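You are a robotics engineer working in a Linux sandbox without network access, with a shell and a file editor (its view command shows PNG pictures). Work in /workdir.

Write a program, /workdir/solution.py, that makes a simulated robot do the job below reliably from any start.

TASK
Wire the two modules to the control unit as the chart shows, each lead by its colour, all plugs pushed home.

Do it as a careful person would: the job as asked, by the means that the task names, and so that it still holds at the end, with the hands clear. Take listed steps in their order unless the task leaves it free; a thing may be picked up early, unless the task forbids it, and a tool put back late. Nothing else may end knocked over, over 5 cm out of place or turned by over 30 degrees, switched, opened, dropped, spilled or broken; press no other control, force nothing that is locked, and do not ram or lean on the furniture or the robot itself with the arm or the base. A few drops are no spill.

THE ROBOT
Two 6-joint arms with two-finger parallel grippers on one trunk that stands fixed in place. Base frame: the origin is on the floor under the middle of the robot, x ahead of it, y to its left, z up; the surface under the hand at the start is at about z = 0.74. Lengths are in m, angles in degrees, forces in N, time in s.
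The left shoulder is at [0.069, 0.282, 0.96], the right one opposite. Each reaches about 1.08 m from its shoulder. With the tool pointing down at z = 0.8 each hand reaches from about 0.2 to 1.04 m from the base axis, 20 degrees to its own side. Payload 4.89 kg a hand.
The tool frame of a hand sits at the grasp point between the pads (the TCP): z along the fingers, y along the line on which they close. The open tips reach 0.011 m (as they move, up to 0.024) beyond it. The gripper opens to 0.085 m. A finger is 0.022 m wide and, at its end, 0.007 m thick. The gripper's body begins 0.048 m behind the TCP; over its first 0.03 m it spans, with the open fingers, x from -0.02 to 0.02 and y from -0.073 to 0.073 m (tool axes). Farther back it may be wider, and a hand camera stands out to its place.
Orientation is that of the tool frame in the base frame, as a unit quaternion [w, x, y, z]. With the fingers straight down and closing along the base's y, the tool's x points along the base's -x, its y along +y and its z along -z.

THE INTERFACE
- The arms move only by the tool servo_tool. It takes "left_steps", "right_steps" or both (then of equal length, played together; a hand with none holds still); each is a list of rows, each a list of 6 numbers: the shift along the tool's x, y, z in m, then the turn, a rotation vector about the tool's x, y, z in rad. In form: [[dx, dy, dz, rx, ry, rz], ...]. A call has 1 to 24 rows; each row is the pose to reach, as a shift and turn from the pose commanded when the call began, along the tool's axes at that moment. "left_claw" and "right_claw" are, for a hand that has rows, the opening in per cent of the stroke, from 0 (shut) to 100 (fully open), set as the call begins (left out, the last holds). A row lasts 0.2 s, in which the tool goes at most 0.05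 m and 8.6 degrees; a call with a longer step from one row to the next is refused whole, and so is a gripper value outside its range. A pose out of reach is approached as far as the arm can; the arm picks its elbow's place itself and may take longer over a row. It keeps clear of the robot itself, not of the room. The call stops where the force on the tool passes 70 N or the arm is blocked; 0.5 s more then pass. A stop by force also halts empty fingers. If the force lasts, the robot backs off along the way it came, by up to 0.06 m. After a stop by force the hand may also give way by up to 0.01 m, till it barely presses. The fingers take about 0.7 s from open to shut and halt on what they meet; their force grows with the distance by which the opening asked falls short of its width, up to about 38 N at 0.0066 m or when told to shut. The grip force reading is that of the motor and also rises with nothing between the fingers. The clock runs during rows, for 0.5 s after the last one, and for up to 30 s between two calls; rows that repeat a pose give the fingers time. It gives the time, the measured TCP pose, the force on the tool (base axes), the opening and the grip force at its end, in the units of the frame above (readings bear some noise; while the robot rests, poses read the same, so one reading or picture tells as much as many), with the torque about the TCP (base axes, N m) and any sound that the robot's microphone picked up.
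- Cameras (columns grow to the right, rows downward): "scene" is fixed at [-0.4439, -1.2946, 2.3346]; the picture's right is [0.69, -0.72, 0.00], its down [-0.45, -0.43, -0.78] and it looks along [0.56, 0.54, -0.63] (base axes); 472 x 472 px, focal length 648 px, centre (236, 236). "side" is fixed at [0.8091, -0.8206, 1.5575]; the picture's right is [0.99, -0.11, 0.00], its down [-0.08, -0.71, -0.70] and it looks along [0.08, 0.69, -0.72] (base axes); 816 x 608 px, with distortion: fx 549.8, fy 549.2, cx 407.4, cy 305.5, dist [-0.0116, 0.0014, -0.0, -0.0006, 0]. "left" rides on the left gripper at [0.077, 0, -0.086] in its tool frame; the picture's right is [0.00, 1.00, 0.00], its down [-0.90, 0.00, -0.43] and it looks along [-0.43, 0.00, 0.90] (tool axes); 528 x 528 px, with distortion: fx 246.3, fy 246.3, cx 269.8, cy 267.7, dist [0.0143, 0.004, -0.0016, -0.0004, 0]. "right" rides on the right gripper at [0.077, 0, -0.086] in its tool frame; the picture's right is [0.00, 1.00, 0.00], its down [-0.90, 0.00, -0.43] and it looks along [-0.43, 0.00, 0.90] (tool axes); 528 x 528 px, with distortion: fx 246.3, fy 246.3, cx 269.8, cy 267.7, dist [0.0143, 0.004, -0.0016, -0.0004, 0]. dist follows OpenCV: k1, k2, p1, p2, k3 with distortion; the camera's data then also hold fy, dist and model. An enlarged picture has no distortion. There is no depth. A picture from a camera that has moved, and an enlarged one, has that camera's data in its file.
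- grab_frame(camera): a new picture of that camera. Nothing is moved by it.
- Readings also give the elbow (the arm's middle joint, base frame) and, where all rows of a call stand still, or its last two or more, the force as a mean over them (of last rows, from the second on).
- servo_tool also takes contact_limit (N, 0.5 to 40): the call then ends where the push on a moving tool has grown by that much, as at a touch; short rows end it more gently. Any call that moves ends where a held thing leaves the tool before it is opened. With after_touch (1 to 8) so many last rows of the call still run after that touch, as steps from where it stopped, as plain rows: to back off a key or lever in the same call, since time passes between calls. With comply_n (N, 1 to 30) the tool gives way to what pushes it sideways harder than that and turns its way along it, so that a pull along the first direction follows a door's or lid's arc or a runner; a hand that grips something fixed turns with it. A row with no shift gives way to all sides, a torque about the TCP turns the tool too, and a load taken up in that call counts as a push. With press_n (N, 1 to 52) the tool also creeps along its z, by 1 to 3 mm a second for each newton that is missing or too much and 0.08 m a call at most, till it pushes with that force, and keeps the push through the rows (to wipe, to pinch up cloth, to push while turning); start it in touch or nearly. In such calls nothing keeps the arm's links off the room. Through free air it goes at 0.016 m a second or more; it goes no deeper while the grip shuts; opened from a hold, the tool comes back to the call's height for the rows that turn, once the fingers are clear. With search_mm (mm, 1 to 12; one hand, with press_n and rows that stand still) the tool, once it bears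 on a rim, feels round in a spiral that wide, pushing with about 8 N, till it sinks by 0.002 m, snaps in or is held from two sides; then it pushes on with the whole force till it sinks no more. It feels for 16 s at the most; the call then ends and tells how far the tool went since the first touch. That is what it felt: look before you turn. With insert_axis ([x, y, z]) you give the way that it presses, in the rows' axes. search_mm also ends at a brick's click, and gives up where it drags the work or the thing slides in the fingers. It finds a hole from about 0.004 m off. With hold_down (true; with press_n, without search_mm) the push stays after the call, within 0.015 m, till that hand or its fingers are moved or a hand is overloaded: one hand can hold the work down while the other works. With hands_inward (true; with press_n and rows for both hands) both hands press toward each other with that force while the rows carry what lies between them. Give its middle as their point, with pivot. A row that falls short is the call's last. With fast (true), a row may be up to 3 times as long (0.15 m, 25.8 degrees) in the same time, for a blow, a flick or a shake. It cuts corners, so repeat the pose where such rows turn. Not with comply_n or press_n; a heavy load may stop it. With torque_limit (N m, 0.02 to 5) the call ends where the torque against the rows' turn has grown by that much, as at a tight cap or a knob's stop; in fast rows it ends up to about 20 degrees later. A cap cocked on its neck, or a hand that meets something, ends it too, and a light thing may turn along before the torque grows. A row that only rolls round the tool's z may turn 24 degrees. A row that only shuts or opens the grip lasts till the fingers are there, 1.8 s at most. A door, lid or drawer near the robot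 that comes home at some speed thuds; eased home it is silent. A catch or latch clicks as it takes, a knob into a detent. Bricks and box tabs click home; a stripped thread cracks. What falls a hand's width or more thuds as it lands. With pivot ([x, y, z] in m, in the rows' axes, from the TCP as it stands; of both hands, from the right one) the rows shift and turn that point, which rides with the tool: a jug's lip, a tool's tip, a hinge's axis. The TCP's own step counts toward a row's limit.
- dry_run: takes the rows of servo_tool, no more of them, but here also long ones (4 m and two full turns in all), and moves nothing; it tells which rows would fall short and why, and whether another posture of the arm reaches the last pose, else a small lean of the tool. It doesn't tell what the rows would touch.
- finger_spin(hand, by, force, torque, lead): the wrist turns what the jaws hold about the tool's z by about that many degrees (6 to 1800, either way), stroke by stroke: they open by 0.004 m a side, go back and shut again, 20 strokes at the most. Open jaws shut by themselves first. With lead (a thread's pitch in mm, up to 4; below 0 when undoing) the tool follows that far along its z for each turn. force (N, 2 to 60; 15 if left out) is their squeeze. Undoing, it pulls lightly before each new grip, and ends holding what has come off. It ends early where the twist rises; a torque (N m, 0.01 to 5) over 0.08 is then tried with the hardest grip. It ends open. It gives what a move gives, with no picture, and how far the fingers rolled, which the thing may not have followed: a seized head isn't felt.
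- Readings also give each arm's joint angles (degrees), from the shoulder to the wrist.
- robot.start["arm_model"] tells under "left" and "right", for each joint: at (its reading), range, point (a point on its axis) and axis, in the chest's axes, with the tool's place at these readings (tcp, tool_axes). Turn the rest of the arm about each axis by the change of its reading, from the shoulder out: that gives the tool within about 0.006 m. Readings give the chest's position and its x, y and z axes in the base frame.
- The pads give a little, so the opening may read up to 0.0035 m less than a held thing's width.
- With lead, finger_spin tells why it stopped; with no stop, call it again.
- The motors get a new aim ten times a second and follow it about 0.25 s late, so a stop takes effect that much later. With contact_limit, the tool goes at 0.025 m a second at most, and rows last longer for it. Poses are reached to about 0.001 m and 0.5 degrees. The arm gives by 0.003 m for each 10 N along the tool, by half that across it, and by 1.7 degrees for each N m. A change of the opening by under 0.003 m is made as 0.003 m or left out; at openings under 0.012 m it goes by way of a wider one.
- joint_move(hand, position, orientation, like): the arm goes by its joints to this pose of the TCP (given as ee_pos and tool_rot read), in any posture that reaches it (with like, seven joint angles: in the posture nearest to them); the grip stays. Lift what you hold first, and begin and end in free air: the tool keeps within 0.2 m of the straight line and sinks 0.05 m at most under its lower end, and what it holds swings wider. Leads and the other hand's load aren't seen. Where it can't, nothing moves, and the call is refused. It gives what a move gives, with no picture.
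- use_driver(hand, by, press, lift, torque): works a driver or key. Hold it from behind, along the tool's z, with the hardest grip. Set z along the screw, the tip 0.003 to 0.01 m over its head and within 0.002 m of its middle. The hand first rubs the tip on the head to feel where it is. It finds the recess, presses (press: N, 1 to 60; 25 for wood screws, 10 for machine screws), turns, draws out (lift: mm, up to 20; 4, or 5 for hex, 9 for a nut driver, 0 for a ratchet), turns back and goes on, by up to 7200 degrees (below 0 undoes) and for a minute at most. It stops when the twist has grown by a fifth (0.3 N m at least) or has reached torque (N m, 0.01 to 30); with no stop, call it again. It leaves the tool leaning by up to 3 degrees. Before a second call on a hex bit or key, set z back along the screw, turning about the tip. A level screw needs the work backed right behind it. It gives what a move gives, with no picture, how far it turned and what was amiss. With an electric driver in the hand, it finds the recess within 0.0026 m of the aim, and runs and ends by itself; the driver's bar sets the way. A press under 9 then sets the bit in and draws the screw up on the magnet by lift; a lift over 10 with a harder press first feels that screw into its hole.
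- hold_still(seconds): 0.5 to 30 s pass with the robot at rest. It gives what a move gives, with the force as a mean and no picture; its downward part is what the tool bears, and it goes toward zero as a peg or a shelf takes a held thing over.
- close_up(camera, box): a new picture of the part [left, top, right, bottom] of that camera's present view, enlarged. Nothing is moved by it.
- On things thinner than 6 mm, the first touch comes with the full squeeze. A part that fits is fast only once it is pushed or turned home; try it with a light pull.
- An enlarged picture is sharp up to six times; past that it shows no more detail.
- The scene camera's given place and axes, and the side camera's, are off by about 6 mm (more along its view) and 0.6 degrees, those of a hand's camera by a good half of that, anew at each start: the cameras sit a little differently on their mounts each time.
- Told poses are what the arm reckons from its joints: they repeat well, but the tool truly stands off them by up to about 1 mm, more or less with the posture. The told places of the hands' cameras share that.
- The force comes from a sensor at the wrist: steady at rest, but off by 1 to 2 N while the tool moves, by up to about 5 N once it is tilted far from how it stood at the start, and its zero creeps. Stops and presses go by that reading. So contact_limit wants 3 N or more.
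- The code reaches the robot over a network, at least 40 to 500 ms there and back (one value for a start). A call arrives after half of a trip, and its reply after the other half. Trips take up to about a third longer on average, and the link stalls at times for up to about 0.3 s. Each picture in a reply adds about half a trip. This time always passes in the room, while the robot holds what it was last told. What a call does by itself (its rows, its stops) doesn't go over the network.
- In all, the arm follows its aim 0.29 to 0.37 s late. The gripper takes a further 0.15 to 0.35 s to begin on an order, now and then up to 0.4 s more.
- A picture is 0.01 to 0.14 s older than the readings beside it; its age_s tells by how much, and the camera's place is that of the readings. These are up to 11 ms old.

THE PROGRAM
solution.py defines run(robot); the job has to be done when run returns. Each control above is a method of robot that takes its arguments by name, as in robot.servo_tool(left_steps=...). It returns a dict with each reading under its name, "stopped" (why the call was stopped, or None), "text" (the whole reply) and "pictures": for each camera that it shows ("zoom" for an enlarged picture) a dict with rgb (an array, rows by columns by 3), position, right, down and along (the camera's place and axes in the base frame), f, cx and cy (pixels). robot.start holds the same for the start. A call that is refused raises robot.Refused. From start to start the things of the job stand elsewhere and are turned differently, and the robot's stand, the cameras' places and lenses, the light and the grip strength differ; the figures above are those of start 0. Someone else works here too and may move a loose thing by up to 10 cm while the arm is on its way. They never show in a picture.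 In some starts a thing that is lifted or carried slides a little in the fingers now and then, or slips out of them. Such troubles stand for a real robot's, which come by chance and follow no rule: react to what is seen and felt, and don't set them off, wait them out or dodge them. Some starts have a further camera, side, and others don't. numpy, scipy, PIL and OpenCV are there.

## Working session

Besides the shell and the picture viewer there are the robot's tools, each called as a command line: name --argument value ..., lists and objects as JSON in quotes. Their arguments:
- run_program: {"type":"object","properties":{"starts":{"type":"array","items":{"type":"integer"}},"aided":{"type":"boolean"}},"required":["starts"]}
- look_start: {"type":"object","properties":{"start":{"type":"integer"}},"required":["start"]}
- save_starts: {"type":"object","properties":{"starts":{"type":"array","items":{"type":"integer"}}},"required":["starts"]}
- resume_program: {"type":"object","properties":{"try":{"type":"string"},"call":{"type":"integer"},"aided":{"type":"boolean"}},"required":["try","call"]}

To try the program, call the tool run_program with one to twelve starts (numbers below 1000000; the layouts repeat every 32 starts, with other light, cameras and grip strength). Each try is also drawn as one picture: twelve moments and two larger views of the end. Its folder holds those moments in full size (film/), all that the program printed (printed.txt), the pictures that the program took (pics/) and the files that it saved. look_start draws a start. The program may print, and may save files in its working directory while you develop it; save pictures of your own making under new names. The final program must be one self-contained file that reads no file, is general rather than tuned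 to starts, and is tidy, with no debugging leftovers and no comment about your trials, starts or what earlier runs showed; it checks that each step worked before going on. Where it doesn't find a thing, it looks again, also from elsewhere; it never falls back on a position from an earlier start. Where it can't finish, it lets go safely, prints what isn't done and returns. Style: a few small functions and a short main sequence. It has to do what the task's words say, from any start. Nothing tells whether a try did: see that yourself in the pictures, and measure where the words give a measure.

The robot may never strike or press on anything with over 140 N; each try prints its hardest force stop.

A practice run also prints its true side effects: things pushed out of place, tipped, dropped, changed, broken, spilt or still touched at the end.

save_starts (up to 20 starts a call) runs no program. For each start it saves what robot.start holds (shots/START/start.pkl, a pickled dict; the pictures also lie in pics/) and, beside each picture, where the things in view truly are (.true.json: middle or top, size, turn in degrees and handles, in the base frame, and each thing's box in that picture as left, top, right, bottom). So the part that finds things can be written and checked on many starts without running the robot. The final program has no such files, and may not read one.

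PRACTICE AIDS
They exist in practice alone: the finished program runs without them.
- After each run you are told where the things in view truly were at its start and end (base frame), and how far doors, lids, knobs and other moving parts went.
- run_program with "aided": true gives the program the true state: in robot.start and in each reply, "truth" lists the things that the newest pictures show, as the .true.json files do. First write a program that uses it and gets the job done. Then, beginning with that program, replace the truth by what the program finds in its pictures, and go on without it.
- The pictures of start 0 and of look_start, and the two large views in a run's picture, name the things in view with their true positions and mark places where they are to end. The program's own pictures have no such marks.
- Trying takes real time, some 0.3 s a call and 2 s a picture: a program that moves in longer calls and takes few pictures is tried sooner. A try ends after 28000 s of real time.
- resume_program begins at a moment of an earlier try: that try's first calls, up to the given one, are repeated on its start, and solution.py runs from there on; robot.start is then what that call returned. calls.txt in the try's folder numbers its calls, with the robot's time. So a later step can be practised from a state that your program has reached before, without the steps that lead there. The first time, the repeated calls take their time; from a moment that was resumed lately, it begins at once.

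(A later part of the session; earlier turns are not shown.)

```bash
cd /workdir; ls; wc -l src/*; cat build.py; cat src/1_base.py src/dev.txt
```

```text
__pycache__
build.py
lib.py
montage.py
pics
runs
shots
solution.py
src
start0
tmp
  108 src/1_base.py
  263 src/2_vision.py
  292 src/3_robot.py
  424 src/4_job.py
   42 src/dev.txt
 1129 total
import sys,glob
s=''.join(open(f).read() for f in sorted(glob.glob('/workdir/src/[0-9]*.py')))
if 'final' in sys.argv:
    s=''.join(l for l in s.splitlines(True) if '# DEV' not in l)
else:
    s+=open('/workdir/src/dev.txt').read()
open('/workdir/solution.py','w').write(s)
compile(s,'solution.py','exec')
"""Wires two battery modules to their control unit as the chart on the bench shows.

The hand cameras find the boxes by their socket labels and the plugs by their colour.
The long leads are first laid out of the way, then the leads are plugged in, one by one.
"""
from itertools import product

import cv2
import numpy as np
from scipy.ndimage import map_coordinates
from scipy.optimize import least_squares, linear_sum_assignment
from scipy.spatial.transform import Rotation

LEFT, RIGHT = 1, -1

# The chart: each lead's colour and the sockets of its left and right end, in working order.
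SHORT_LEADS = [("red", ("A", "+"), ("unit", "+")),
               ("black", ("unit", "-"), ("B", "-"))]
LONG_LEADS = [("orange", ("A", "-"), ("B", "+")),
              ("blue", ("A", "OUT"), ("B", "IN")),
              ("blue", ("A", "IN"), ("unit", "LINK"))]

# A box's frame: the origin on the bench under the middle of its face, x into the box, y to the left.
BENCH = 0.74
MODULE = {"IN": (0.0683, "blue"), "OUT": (0.02277, "blue"), "+": (-0.02277, "red"), "-": (-0.0683, "black")}
UNIT = {"+": (0.0506, "red"), "LINK": (0.0, "blue"), "-": (-0.0506, "black")}
LABELS = {"A": MODULE, "unit": UNIT, "B": MODULE}
BOX_SIZE = {"A": (0.2, 0.203, 0.093), "unit": (0.2, 0.172, 0.093), "B": (0.2, 0.203, 0.093)}
SOCKET_HEIGHT = 0.0422
FRONT_LABEL = np.array([[0, 0, 0.057], [0, 0.01722, 0], [0, 0, 0.02783]])  # middle and half sides
TOP_LABEL = np.array([[0.0212, 0, 0.093], [0, 0.01722, 0], [0.0152, 0, 0]])

# A plug's frame: the origin in the middle of its body, x along its nose.
BODY = np.array([0.015, 0.0085, 0.008])  # half sizes
ROUNDING = 0.0022
BOOT = np.array([[-0.015, 0.005], [-0.025, 0.0031]])  # place and radius of its two ends
NOSE = {"blue": 0.013, "red": 0.010, "orange": 0.010, "black": 0.010}

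# The gripper.
FINGER_TIP, FINGER_HALF_WIDTH, STROKE = 0.0237, 0.011, 0.0853
GRIP_OPENING = 0.031
TRAVEL_HEIGHT = BENCH + 0.165


class Retry(Exception):
    """A step didn't work and may be tried again."""


# ---------------------------------------------------------------- poses (4 x 4 matrices)

def pose(position=(0, 0, 0), yaw=0.0, pitch=0.0, roll=0.0):
    result = np.eye(4)
    result[:3, :3] = Rotation.from_euler("ZYX", [yaw, pitch, roll], degrees=True).as_matrix()
    result[:3, 3] = position
    return result


def twist(vector):
    """The pose of a shift and a rotation vector."""
    result = pose(vector[:3])
    result[:3, :3] = Rotation.from_rotvec(vector[3:]).as_matrix()
    return result


def untwist(frame):
    return np.r_[frame[:3, 3], Rotation.from_matrix(frame[:3, :3]).as_rotvec()]


def inverse(frame):
    return np.linalg.inv(frame)


def apply(frame, points):
    return np.asarray(points) @ frame[:3, :3].T + frame[:3, 3]


def placed(frame, position):
    result = frame.copy()
    result[:3, 3] = position
    return result


def tool_down(position=(0, 0, 0), yaw=0.0, tilt=0.0):
    """A tool that points down and leans its fingers by tilt toward yaw, with its camera behind."""
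    return pose(position, yaw, 180 - tilt)


def raised(frame, height):
    return pose((0, 0, height)) @ frame


def heading(frame):
    return np.degrees(np.arctan2(frame[1, 0], frame[0, 0]))


def apart(a, b):
    """The level distance between two poses."""
    return np.linalg.norm(a[:2, 3] - b[:2, 3])


def unit(vectors):
    return vectors / np.linalg.norm(vectors, axis=-1, keepdims=True)


def grid(*axes):
    return np.array(list(product(*axes)), float)




# ---- development aids
DEV = {"calls": 0, "pics": 0}


def show(frame):
    e = Rotation.from_matrix(frame[:3, :3]).as_euler("ZYX", degrees=True)
    return "[%.1f %.1f %.1f|%.0f %.0f %.0f]" % (*(frame[:3, 3] * 1000), *e)


def note(*items):
    import re
    print("#%d" % DEV["calls"], re.sub(r"np\.float64\(([^)]*)\)", r"\1", " ".join(str(i) for i in items)).replace("'", ""), flush=True)


class Spy:
    def __init__(self, robot):
        self.robot, self.start, self.Refused = robot, robot.start, robot.Refused

    def __getattr__(self, name):
        def call(**kw):
            DEV["calls"] += 1
            return getattr(self.robot, name)(**kw)
        return call


real_run = run


def run(robot):
    import builtins, io, contextlib, traceback, time, warnings
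    warnings.simplefilter("ignore")
    t = time.time()
    with open("log.txt", "w", buffering=1) as f, contextlib.redirect_stdout(f):
        try:
            real_run(Spy(robot))
        except Exception:
            traceback.print_exc(file=f)
        note("real time", round(time.time() - t))
    lines = open("log.txt").read().split("\n")
    print("\n".join([l[:150] for l in lines if l and not l.startswith("#")][-6:]), lines[-2])
```

```bash
cd /workdir; cat src/2_vision.py
```

```text
# ---------------------------------------------------------------- pictures

class View:
    """A picture of a hand camera. The mount error is how that camera sits off its told place."""

    def __init__(self, picture, mount_error):
        self.rgb = picture["rgb"].astype(np.float32)
        self.lens = picture
        self.mount_error = mount_error
        self.told = pose(picture["position"])
        self.told[:3, :3] = np.column_stack([picture["right"], picture["down"], picture["along"]])

    @property
    def pose(self):
        return self.told @ twist(self.mount_error)

    def pixels(self, points, frame=None):
        """Where points fall in the picture; the frame takes them into the camera's."""
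        seen = apply(inverse(self.pose) if frame is None else frame, points)
        x, y = np.moveaxis(seen[..., :2] / np.maximum(seen[..., 2:], 0.01), -1, 0)
        k1, k2, p1, p2, k3 = self.lens.get("dist", np.zeros(5))
        r2 = np.minimum(x * x + y * y, 3)
        stretch = 1 + r2 * (k1 + r2 * (k2 + r2 * k3))
        u = x * stretch + 2 * p1 * x * y + p2 * (r2 + 2 * x * x)
        v = y * stretch + 2 * p2 * x * y + p1 * (r2 + 2 * y * y)
        return np.stack([self.lens["f"] * u + self.lens["cx"],
                         self.lens.get("fy", self.lens["f"]) * v + self.lens["cy"]], -1)

    def colours(self, pixels):
        """The colours at these pixels, NaN outside of the picture."""
        where = [pixels[..., 1] - 0.5, pixels[..., 0] - 0.5]
        return np.stack([map_coordinates(self.rgb[..., k], where, order=1, cval=np.nan) for k in range(3)], -1)

    def point_at(self, pixel, height):
        """Where the line of sight through a pixel meets a level plane."""
        camera = self.pose
        ray = camera[:3, :3] @ [pixel[0] - self.lens["cx"], pixel[1] - self.lens["cy"], self.lens["f"]]
        return camera[:3, 3] + ray * (height - camera[2, 3]) / ray[2]


def strength(rgb, colour):
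    """A channel in which that colour stands out from grey."""
    r, g, b = np.moveaxis(rgb, -1, 0)
    return {"blue": b - r, "red": r - g, "orange": r - b, "black": -(r + g + b) / 3}[colour]


def painted(rgb, colour, grey=150):
    """Which pixels have that colour; black is judged against the brightness of grey."""
    r, g, b = np.moveaxis(rgb, -1, 0)
    return {"blue": (b - r > 0.4 * b + 8) & (b > g),
            "red": (r - g > 0.45 * r + 8) & (g - b < 0.13 * r + 4),
            "orange": (r - b > 0.45 * r + 8) & (g - b > 0.17 * r + 4) & (g < 0.83 * r),
            "black": rgb.max(-1) < 0.48 * grey}[colour]


# ---------------------------------------------------------------- fitting outlines to pictures

def find_edges(view, frame, outline, reach):
    """Looks across an outline for the edges of its paint.

    An outline holds points, their tangents, their outward directions and their colours.
    Returns the points whose edge was seen, the edges' pixels, their normals and the metres per pixel.
    """
    points, tangents, outwards, colours = outline
    pixels = view.pixels(points, frame)
    along = view.pixels(points + 1e-4 * tangents, frame) - pixels
    normals = unit(along[:, ::-1] * [1, -1] + 1e-9)
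    normals *= np.sign(((view.pixels(points + 1e-4 * outwards, frame) - pixels) * normals).sum(1))[:, None]
    scale = max(apply(frame, points)[:, 2].mean(), 0.05) / view.lens["f"]
    steps = np.arange(-reach / scale - 4, reach / scale + 4, 0.5)
    profiles = view.colours(pixels[:, None] + steps[:, None] * normals[:, None])
    found, offsets = np.zeros(len(points), bool), np.zeros(len(points))
    for colour in set(colours):
        rows = np.flatnonzero(colours == colour)
        level = strength(profiles[rows], colour)
        inside, outside = profiles[rows, :-10], profiles[rows, 10:]
        drop = np.nan_to_num(level[:, :-10] - level[:, 10:])
        drop *= painted(inside, colour, 1.4 * outside.mean(-1))
        best = (drop * (1 - 0.4 * np.abs(steps[5:-5] / steps[0]))).argmax(1)
        window = best[:, None] + np.arange(11)
        slopes = np.clip(-np.diff(np.nan_to_num(np.take_along_axis(level, window, 1))), 1e-3, None) ** 2
        offsets[rows] = (slopes * (steps[window[:, :-1]] + 0.25)).sum(1) / slopes.sum(1)
        found[rows] = drop[np.arange(len(rows)), best] > (18 if colour == "black" else 30)
    return points[found], (pixels + offsets[:, None] * normals)[found], normals[found], scale


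def fit(sights, spread, reaches):
    """Adjusts values, about zero within their spread, till the outlines lie on their edges.

    A sight is a view, a function from the values to the thing's pose in that camera's frame
    and a function from that pose to the thing's outline.
    Returns the values and, for each sight, the share of the outline that matches.
    """
    def misses(values):
        return [((view.pixels(points, frame(values)) - pixels) * normals).sum(1) * scale
                for (view, frame, _), (points, pixels, normals, scale) in zip(sights, edges)]

    def residuals(scaled):
        off = np.concatenate(misses(scaled * spread)) / (reach / 6)
        return np.r_[np.sign(off) * np.sqrt(np.log1p(off ** 2)), scaled]

    scaled = np.zeros(len(spread))
    for reach in reaches:
        frames = [frame(scaled * spread) for _, frame, _ in sights]
        outlines = [outline(frame) for (_, _, outline), frame in zip(sights, frames)]
        edges = [find_edges(sight[0], frame, outline, reach) for sight, frame, outline in zip(sights, frames, outlines)]
        scaled = least_squares(residuals, scaled, method="lm", max_nfev=6 * len(spread) + 6).x
    shares = [(np.abs(off) < max(0.0002, 0.7 * edge[3])).sum() / len(outline[0])
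              for off, edge, outline in zip(misses(scaled * spread), edges, outlines)]
    return scaled * spread, shares


# ---------------------------------------------------------------- boxes

def label_outline(name):
    """The outline of the socket labels on a box's face and top."""
    rows = []
    for (y, colour), (middle, across, up) in product(LABELS[name].values(), (FRONT_LABEL, TOP_LABEL)):
        for out, along in ((across, up), (-across, up), (up, across), (-up, across)):
            rows += [(middle + [0, y, 0] + out + t * along, unit(along), unit(out), colour)
                     for t in np.linspace(-0.85, 0.85, 9)]
    return tuple(np.array(column) for column in zip(*rows))


def box_guesses(view, name):
    """Poses of a box that would explain a red patch in the picture, the best first."""
    points, _, outwards, colours = label_outline(name)
    count, _, stats, middles = cv2.connectedComponentsWithStats(painted(view.rgb, "red").astype(np.uint8))
    guesses = []
    for patch in np.flatnonzero(stats[1:count, cv2.CC_STAT_AREA] > 120) + 1:
        for label, yaw, dy in product((FRONT_LABEL, TOP_LABEL), range(-30, 31, 5), (-0.004, 0, 0.004)):
            middle = view.point_at(middles[patch], BENCH + label[0, 2])
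            box = pose(middle, yaw) @ pose(-label[0] - [0, LABELS[name]["+"][0] + dy, 0])
            inside, outside = (view.colours(view.pixels(apply(box, points + d * outwards))) for d in (-0.004, 0.004))
            score = sum((painted(inside, c) & ~painted(outside, c))[colours == c].sum() for c in set(colours))
            guesses.append((score, box))
    return [box for _, box in sorted(guesses, key=lambda guess: -guess[0])]


def fit_box(view, name, guess, reaches=(0.005, 0.003, 0.0015, 0.001)):
    """A box's pose as that view shows it, and how well it matches."""
    def moved(values):
        return guess @ twist(np.r_[values[:3], 0, 0, values[3]])

    outline, to_camera = label_outline(name), inverse(view.pose)
    sight = (view, lambda values: to_camera @ moved(values), lambda _: outline)
    values, shares = fit([sight], np.array([0.01, 0.01, 0.001, 0.05]), reaches)
    return moved(values), shares[0]


def calibrate(boxes, sightings, mount_errors):
    """Refines the boxes' poses and the cameras' mount errors from (view, box name) pairs, in place."""
    def box(values, name):
        x, y, yaw = values[12:].reshape(-1, 3)[list(boxes).index(name)]
        return placed(boxes[name], [*boxes[name][:2, 3], BENCH]) @ twist([x, y, 0, 0, 0, yaw])

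    def sight(view, name):
        start = 0 if view.mount_error is mount_errors[0] else 6
        outline = label_outline(name)
        return view, lambda values: inverse(view.told @ twist(values[start:start + 6])) @ box(values, name), \
            lambda _: outline

    spread = np.r_[([0.004] * 3 + [0.007] * 3) * 2, [0.01, 0.01, 0.05] * len(boxes)]
    reaches = (0.008, 0.005, 0.003, 0.0015, 0.0015)
    values, shares = fit([sight(*sighting) for sighting in sightings], spread, reaches)
    boxes.update({name: box(values, name) for name in boxes})
    mount_errors[0][:], mount_errors[1][:] = values[:6], values[6:12]
    return shares


# ---------------------------------------------------------------- plugs

# How far a plug may be off a guess, in its own frame: shifts, then roll, pitch and yaw.
LYING = (0.004, 0.004, 0.0007, 0.03, 0.03, 0.2)
ANYHOW = (0.004, 0.004, 0.004, 0.2, 0.2, 0.2)
HELD = (0.003, 0.001, 0.002, 0.008, 0.1, 0.008)


def plug_outline(frame, colour):
    """The silhouette of a plug's body and boot; the frame is its pose in the camera's."""
    eye, core, axes, rows = inverse(frame)[:3, 3], BODY - ROUNDING, np.eye(3), []
    for axis, first, second in product(range(3), (-1, 1), (-1, 1)):
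        faces = np.array([first * axes[(axis + 1) % 3], second * axes[(axis + 2) % 3]])
        corner = faces.sum(0) * core
        if np.prod(faces @ (eye - corner) + 1e-9) < 0:
            out = unit(np.cross(axes[axis], eye - corner))
            out *= np.sign(out @ faces.sum(0))
            near_end = corner[0] * eye[0] > core[0] ** 2
            hidden = 0 if not near_end else 0.6 if corner[0] < 0 else 0.9  # behind the boot or the nose
            rows += [(corner + t * core * axes[axis] + ROUNDING * out, axes[axis], out, colour)
                     for t in np.linspace(-0.95, 0.95, 12) if abs(t) > hidden]
    for side, t in product((-1, 1), (0.35, 0.55, 0.75)):
        x, radius = BOOT[0] + t * (BOOT[1] - BOOT[0])
        out = side * unit(np.cross(axes[0], eye))
        rows.append((x * axes[0] + radius * out, axes[0], out, colour))
    return tuple(np.array(column) for column in zip(*rows))


def fit_plug(views, colour, guess, spread, reaches=(0.004, 0.002, 0.001, 0.0006)):
    """A plug's pose as those views show it, and how well each of them matches."""
    def sight(view):
        seen = inverse(view.pose) @ guess
        return view, lambda values: seen @ twist(values), lambda frame: plug_outline(frame, colour)

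    values, shares = fit([sight(view) for view in views], np.array(spread), reaches)
    return guess @ twist(values), shares


def plug_guess(view, mask, colour, middle):
    """The flat-lying plug near that point which explains a mask best."""
    def inked(points):
        u, v = np.moveaxis(np.clip(view.pixels(points), 0, len(mask) - 1).astype(int), -1, 0)
        return mask[v, u].mean(-1)

    shifts = grid(*[(-0.005, -0.0025, 0, 0.0025, 0.005)] * 2, [0])[:, None]
    tail, nose = grid(np.linspace(-0.034, -0.018, 6), [0], [0]), grid([0.023, 0.028], [-0.003, 0.003], [0])
    best = (-np.inf, None)
    for yaw in range(0, 360, 10):
        plug = pose(middle, yaw)
        points, _, outwards, _ = plug_outline(inverse(view.pose) @ plug, colour)
        inside, outside, on_tail, on_nose = (inked(apply(plug, part) + shifts) for part in
                                             (points - 0.002 * outwards, points + 0.002 * outwards, tail, nose))
        scores = inside - outside + 0.4 * on_tail - 0.2 * on_nose
        if scores.max() > best[0]:
            best = scores.max(), placed(plug, middle + shifts[scores.argmax(), 0])
    return best


def spot_plugs(view, colour, area, hidden):
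    """The plugs of a colour that lie in an area (x and y ranges), each with how well it matches.

    Hidden lists the corners of things that are to be left out.
    """
    xs, ys = (np.arange(low, high, 0.001) for low, high in area)
    if min(len(xs), len(ys)) < 20:
        return []
    plane = np.stack([*np.meshgrid(xs, ys, indexing="ij"), np.full((len(xs), len(ys)), BENCH + BODY[2])], -1)
    free = np.ones(view.rgb.shape[:2], np.uint8)
    free[max(0, int(view.lens["cy"] + 0.1 * view.lens["f"])):] = 0  # the fingers' part of the picture
    for corners in hidden:
        cv2.fillConvexPoly(free, cv2.convexHull(np.clip(view.pixels(corners), -5000, 5000).astype(np.int32)), 0)
    pixels = (view.pixels(plane) - 0.5).astype(np.float32)
    on_bench = cv2.remap(free, pixels, None, cv2.INTER_NEAREST) > 0
    if not on_bench.any():
        return []
    grey = np.median(cv2.remap(view.rgb, pixels, None, cv2.INTER_NEAREST)[on_bench])
    mask = (painted(view.rgb, colour, grey) * free).astype(np.float32)
    from_above = np.pad(cv2.remap(mask, pixels, None, cv2.INTER_LINEAR) > 0.4, 1).astype(np.uint8)
    thickness = cv2.GaussianBlur(cv2.distanceTransform(from_above, cv2.DIST_L2, 5)[1:-1, 1:-1], (0, 0), 2)
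    plugs = []
    for _ in range(12):
        row, column = np.unravel_index(thickness.argmax(), thickness.shape)
        if thickness[row, column] < 5:
            break
        cv2.circle(thickness, (int(column), int(row)), 17 + int(thickness[row, column]) // 2, 0, -1)
        score, guess = plug_guess(view, mask, colour, plane[row, column])
        if score > 0.55:
            plug, shares = fit_plug([view], colour, guess, LYING)
            if shares[0] > 0.35 and all(apart(plug, other) > 0.014 for other, _ in plugs):
                plugs.append((plug, shares[0]))
    return plugs
```

```bash
cd /workdir; cat src/3_robot.py
```

```text
# ---------------------------------------------------------------- hands

class Hand:
    """An arm with its gripper and camera."""

    def __init__(self, robot, side):
        self.robot, self.side = robot, side
        self.name = "left" if side == LEFT else "right"
        self.shoulder = np.add(robot.start["chest position"], robot.start["arm_model"][self.name]["point"][0])
        self.mount_error = np.zeros(6)
        self.plug = None  # the held plug's pose in the tool frame
        self.read(robot.start)
        self.camera = View(robot.start["pictures"][self.name], self.mount_error)
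        self.mount = inverse(self.pose) @ self.camera.told

    def read(self, reply):
        w, x, y, z = reply[self.name + "_tool_rot"]
        self.pose = twist(np.r_[reply[self.name + "_ee_pos"], Rotation.from_quat([x, y, z, w]).as_rotvec()])
        self.force = np.array(reply[self.name + "_contact_force"])
        self.width = reply[self.name + "_grip_width"]
        self.snapped = "snap" in reply["text"]

    def play(self, rows, opening=None, **options):
        """One call of rows; tells why it was stopped, if it was."""
        options[self.name + "_steps"] = [[float(value) for value in row] for row in rows]
        if opening is not None:
            options[self.name + "_claw"] = min(100.0, 100 * opening / STROKE)
        try:
            reply = self.robot.servo_tool(**options)
        except self.robot.Refused as refusal:
            raise Retry(f"a move was refused: {refusal}") from None
        self.read(reply)
        if reply["stopped"] and "as much as was asked" not in reply["stopped"]: note("   STOP", self.name, reply["stopped"])  # DEV
        return reply["stopped"]

    def move(self, *goals, opening=None, step=0.04):
        """Goes through these tool poses in free air."""
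        path = [self.pose]
        for goal in goals:
            path += poses_between(path[-1], goal, step)
        for first in range(1, len(path), 20):
            here = inverse(self.pose)
            stopped = self.play([untwist(here @ frame) for frame in path[first:first + 20]], opening)
            if stopped:
                raise Retry(stopped)
        if np.linalg.norm(self.pose[:3, 3] - path[-1][:3, 3]) > 0.008:
            raise Retry("the arm fell short of its goal")

    def shift(self, offset, **options):
        """Shifts the commanded pose by an offset in base axes; tells why it was stopped, if it was."""
        count = int(np.linalg.norm(offset) / 0.02) + 1
        local = self.pose[:3, :3].T @ offset
        return self.play([np.r_[local * min(1, (k + 1) / count), 0, 0, 0] for k in range(count + 1)], **options)

    def travel(self, goal, opening=None):
        """Goes to a pose over the top of everything on the bench."""
        up = [placed(frame, [*frame[:2, 3], max(frame[2, 3], TRAVEL_HEIGHT)]) for frame in (self.pose, goal)]
        if self.pose[2, 3] < TRAVEL_HEIGHT - 0.02 and opening is not None and opening > self.width + 0.005:
            self.move(up[0])
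        self.move(*up, goal, opening=opening)

    def grip(self, opening):
        self.play([np.zeros(6)] * 3, opening)

    def park(self):
        home = tool_down((0.55, 0.45 * self.side, BENCH + 0.27))
        if self.plug is None and np.abs(self.pose - home).max() > 0.02:
            self.travel(home)

    def look(self, point=None, radius=0.0):
        """A picture: the whole one, or enlarged to a radius round a point."""
        if point is None:
            picture = self.robot.grab_frame(camera=self.name)["pictures"][self.name]
        else:
            to_camera = inverse(self.pose @ self.mount @ twist(self.mount_error))
            size = len(self.camera.rgb)
            half = np.clip(self.camera.lens["f"] * radius / max(apply(to_camera, point)[2], 0.05), size / 12, size / 2)
            middle = np.clip(self.camera.pixels(point, to_camera), half, size - half)
            box = [float(value) for value in (*(middle - half), *(middle + half))]
            picture = self.robot.close_up(camera=self.name, box=box)["pictures"]["zoom"]
        return View(picture, self.mount_error)

    def aimed_at(self, point, distance, yaw, tilt):
        """The tool pose that has a point at that distance, a little above the middle of the picture."""
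        tool = tool_down(yaw=yaw, tilt=tilt)
        return placed(tool, point - apply(tool @ self.mount, [0, -0.15 * distance, distance]))

    def reaches(self, tool):
        """Whether the arm takes that pose with a bent elbow and with room at the wrist."""
        wrist = apply(tool, [0, 0, -0.242]) - self.shoulder
        offset = 0.134  # of the wrist from the plane of the arm
        pan = np.arctan2(wrist[1], wrist[0]) + self.side * np.arcsin(offset / max(np.hypot(*wrist[:2]), offset))
        forearm_end = wrist - 0.1 * unit(np.cross(tool[:3, 2], [-np.sin(pan), np.cos(pan), 0]))
        return forearm_end @ forearm_end < 0.803 ** 2 + offset ** 2 and abs(tool_yaw(tool) - np.degrees(pan)) < 160


def tool_yaw(tool):
    return np.degrees(np.arctan2(-tool[0, 1], tool[1, 1]))


def poses_between(start, goal, step):
    """Tool poses from start to goal; the wrist turns the way that keeps clear of its end stops."""
    yaws = tool_yaw(start), tool_yaw(goal)
    first, last = (pose(yaw=-yaw) @ placed(frame, 0) for yaw, frame in zip(yaws, (start, goal)))
    lean, shift = untwist(inverse(first) @ last), goal[:3, 3] - start[:3, 3]
    turn = abs(yaws[1] - yaws[0]) + np.degrees(np.linalg.norm(lean))
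    count = int(np.ceil(max(np.linalg.norm(shift) / step, turn / 7, 1e-6)))
    return [pose(start[:3, 3] + t * shift, yaws[0] + t * (yaws[1] - yaws[0])) @ first @ twist(t * lean)
            for t in np.arange(1, count + 1) / count]


def gripper_points(opening):
    """Points on the outside of the gripper, in the tool frame; the first eight are the fingertips'."""
    sections = [(FINGER_TIP, 0.011, opening / 2), (FINGER_TIP, 0.011, opening / 2 + 0.0075),
                (0.004, 0.011, opening / 2 + 0.011), (-0.012, 0.014, opening / 2 + 0.019),
                (-0.028, 0.018, opening / 2 + 0.036), (-0.055, 0.02, 0.068), (-0.075, 0.022, 0.07),
                (-0.085, 0.04, 0.045)]
    parts = [grid((-x, x), (-y, y), [z]) for z, x, y in sections]
    camera = grid((0.06, 0.11), (-0.022, 0.022), (-0.075, -0.12))
    socket_block = grid([-0.065], (-0.025, 0.025), (-0.08, -0.14))
    return np.concatenate(parts + [camera, socket_block])


# ---------------------------------------------------------------- the bench

class End:
    """One end of a lead: its plug's pose while it is loose, and the socket that it goes to."""

    def __init__(self, colour, side, box, socket):
        self.colour, self.side, self.box, self.socket = colour, side, box, socket
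        self.pose, self.other, self.home, self.hand = None, None, False, None

    def __str__(self):
        return f"{self.colour} plug for {self.box} {self.socket}"

    @property
    def loose(self):
        return not self.home and self.hand is None

    def seat(self, box):
        """The plug's pose when it is home in a box with that pose."""
        return box @ pose((-BODY[0], LABELS[self.box][self.socket][0], SOCKET_HEIGHT))


class Bench:
    """The hands and what they have seen."""

    def __init__(self, robot):
        self.hands = {side: Hand(robot, side) for side in (LEFT, RIGHT)}
        self.boxes, self.edge, self.leads = {}, None, []
        for colour, left, right in SHORT_LEADS + LONG_LEADS:
            ends = End(colour, LEFT, *left), End(colour, RIGHT, *right)
            ends[0].other, ends[1].other = ends[1], ends[0]
            self.leads.append(ends)
        self.ends = [end for lead in self.leads for end in lead]

    @property
    def middle(self):
        return (self.boxes["A"][1, 3] + self.boxes["B"][1, 3]) / 2

    def seat(self, end):
        return end.seat(self.boxes[end.box])

    def face(self, low, high):
        """The x of the foremost face between two values of y, or else of the nearest box."""
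        gaps = {name: max(box[1, 3] - 0.1 - max(low, high), min(low, high) - box[1, 3] - 0.1, 0)
                for name, box in self.boxes.items()}
        return min(self.corners(name)[:, 0].min() for name in gaps if gaps[name] == min(gaps.values()))

    def corners(self, name, margin=0.0):
        depth, width, height = BOX_SIZE[name]
        return apply(self.boxes[name], grid((-margin, depth), (-width / 2 - margin, width / 2 + margin), (0, height)))

    def gap(self, points):
        """The least distance of these points from the boxes."""
        def from_box(name):
            depth, width, height = BOX_SIZE[name]
            beyond = np.abs(apply(inverse(self.boxes[name]), points) - [depth / 2, 0, 0]) - [depth / 2, width / 2, height]
            return np.linalg.norm(np.maximum(beyond, 0), axis=1).min()

        return min(from_box(name) for name in self.boxes)

    def use(self, hand):
        """Gets the other hand out of the way, unless it holds a plug."""
        self.hands[-hand.side].park()
        return hand


def search_box(view, name, near=None):
    """A box's pose in a view, or None. The modules look alike: near tells them apart."""
    guesses = [box for box in box_guesses(view, name) if near is None or abs(box[1, 3] - near) < 0.19]
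    fits = [fit_box(view, name, guess) for guess in guesses[:4]]
    box, share = max(fits, key=lambda result: result[1], default=(None, 0))
    note("  search_box", name, None if box is None else show(box), round(share, 2))  # DEV
    return box if share > 0.3 else None


def find_boxes(bench):
    """Finds the three boxes, then looks at them from several sides to calibrate the cameras."""
    sightings = []
    for side, module in ((LEFT, "A"), (RIGHT, "B")):
        hand = bench.use(bench.hands[side])
        for x, y in product((0.85, 0.75, 0.95), (0.12, 0.25, 0.0)):
            hand.travel(hand.aimed_at((x, side * y, BENCH + 0.06), 0.33, 0, 25), STROKE)
            view = hand.look()
            if "unit" not in bench.boxes and (box := search_box(view, "unit")) is not None:
                bench.boxes["unit"] = box
            if "unit" in bench.boxes:
                box = search_box(view, module, bench.boxes["unit"][1, 3] + side * 0.24)
                if box is not None:
                    bench.boxes[module] = box
                    break
        else:
            raise Retry(f"module {module} or the control unit wasn't found")
        for name, yaw, tilt in ((module, 35, 30), (module, 0, 10), (module, -35, 30), ("unit", -15 * side, 30)):
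            middle = apply(bench.boxes[name], (0, 0, 0.065))
            hand.move(hand.aimed_at(middle, 0.26, heading(bench.boxes[name]) + yaw, tilt))
            view = hand.look(middle, 0.12)
            box = search_box(view, name, middle[1])
            if box is not None:
                bench.boxes[name] = box
                sightings.append((view, name))
    shares = calibrate(bench.boxes, sightings, [hand.mount_error for hand in bench.hands.values()])
    note("calibrated", np.round(shares, 2), {n: show(b) for n, b in bench.boxes.items()}, [np.round(h.mount_error * 1000, 1) for h in bench.hands.values()])  # DEV
    if len(shares) < 6 or np.median(shares) < 0.4:
        raise Retry("the views of the boxes don't agree")


def find_edge(view, y):
    """The x of the bench's front edge: where the dark floor ends."""
    xs = np.arange(0.5, 0.72, 0.002)
    pixels = view.pixels(grid(xs, y + np.linspace(-0.1, 0.1, 21), [BENCH]))
    level = np.median(view.colours(pixels).mean(-1).reshape(len(xs), -1), axis=1)
    return xs[np.nan_to_num(level[3:] - level[:-3]).argmax() + 2]


def plugs_in(bench, view, colour, around, reach):
    """The loose plugs of a colour that a view shows within reach of a point."""
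    hidden = [bench.corners(name, 0.002) for name in bench.boxes]
    hidden += [apply(bench.seat(end), grid((-0.022, 0.015), (-0.01, 0.01), (-0.009, 0.009)))
               for end in bench.ends if end.home and end.colour == colour]
    area = ((max(bench.edge, around[0] - reach), min(bench.face(-1, 1) + 0.28, around[0] + reach)),
            (max(bench.middle - 0.72, around[1] - reach), min(bench.middle + 0.72, around[1] + reach)))
    return spot_plugs(view, colour, area, hidden)


def track(bench, colour, plugs):
    """Gives these plugs to the loose ends of their colour; returns the ends that got one."""
    ends = [end for end in bench.ends if end.colour == colour and end.loose]
    costs = [[np.sqrt(apart(end.pose, plug)) - 0.1 * share if end.pose is not None
              else 0.5 - end.side * (plug[1, 3] - bench.middle) - share for plug, share in plugs] for end in ends]
    pairs = list(zip(*linear_sum_assignment(np.reshape(costs, (len(ends), len(plugs))))))
    for row, column in pairs:
        ends[row].pose = plugs[column][0]
    return [ends[row] for row, _ in pairs]


def survey(bench, wanted):
    """Looks over the bench, from more and more places, till these ends are seen; returns all that were."""
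    sides = {int(np.sign(end.pose[1, 3] - bench.middle)) if end.pose is not None else
             end.side if end.colour in ("blue", "orange") else LEFT if end.colour == "red" else RIGHT
             for end in wanted}
    places = [(side, x, y) for group in (sides, {LEFT, RIGHT} - sides)
              for x, y in ((0.1, 0.25), (-0.07, 0.48), (0.06, 0.05), (0.13, 0.42)) for side in sorted(group)]
    found = {colour: [] for colour in NOSE}
    seen = []
    for count, (side, x, y) in enumerate(places, 1):
        hand = bench.hands[side]
        if hand.plug is not None:
            continue
        point = (bench.face(-1, 1) - x, bench.middle + side * y, BENCH)
        bench.use(hand).travel(hand.aimed_at(point, 0.32, 0, 0), STROKE)
        view = hand.look()
        if bench.edge is None:
            bench.edge = find_edge(view, point[1])
        for colour, plugs in found.items():
            if any(end.loose and end.colour == colour for end in bench.ends):
                plugs += [(plug, share) for plug, share in plugs_in(bench, view, colour, point, 0.34)
                          if all(apart(plug, other) > 0.02 for other, _ in plugs)]
        before = [end.pose for end in bench.ends]
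        seen = [end for colour, plugs in found.items() for end in track(bench, colour, plugs)]
        near = all(old is None or apart(old, end.pose) < 0.15 or count > len(places) // 2
                   for old, end in zip(before, bench.ends) if end in wanted)
        if count >= len(sides) and near and set(wanted) <= set(seen):
            note("survey", count, "edge", round(bench.edge, 3), {c: [(show(p), round(s, 2)) for p, s in f] for c, f in found.items() if f})  # DEV
            return seen
        for old, end in zip(before, bench.ends):
            end.pose = old
    note("survey failed", {c: [(show(p), round(s, 2)) for p, s in f] for c, f in found.items() if f})  # DEV
    return [end for colour, plugs in found.items() for end in track(bench, colour, plugs)]
```

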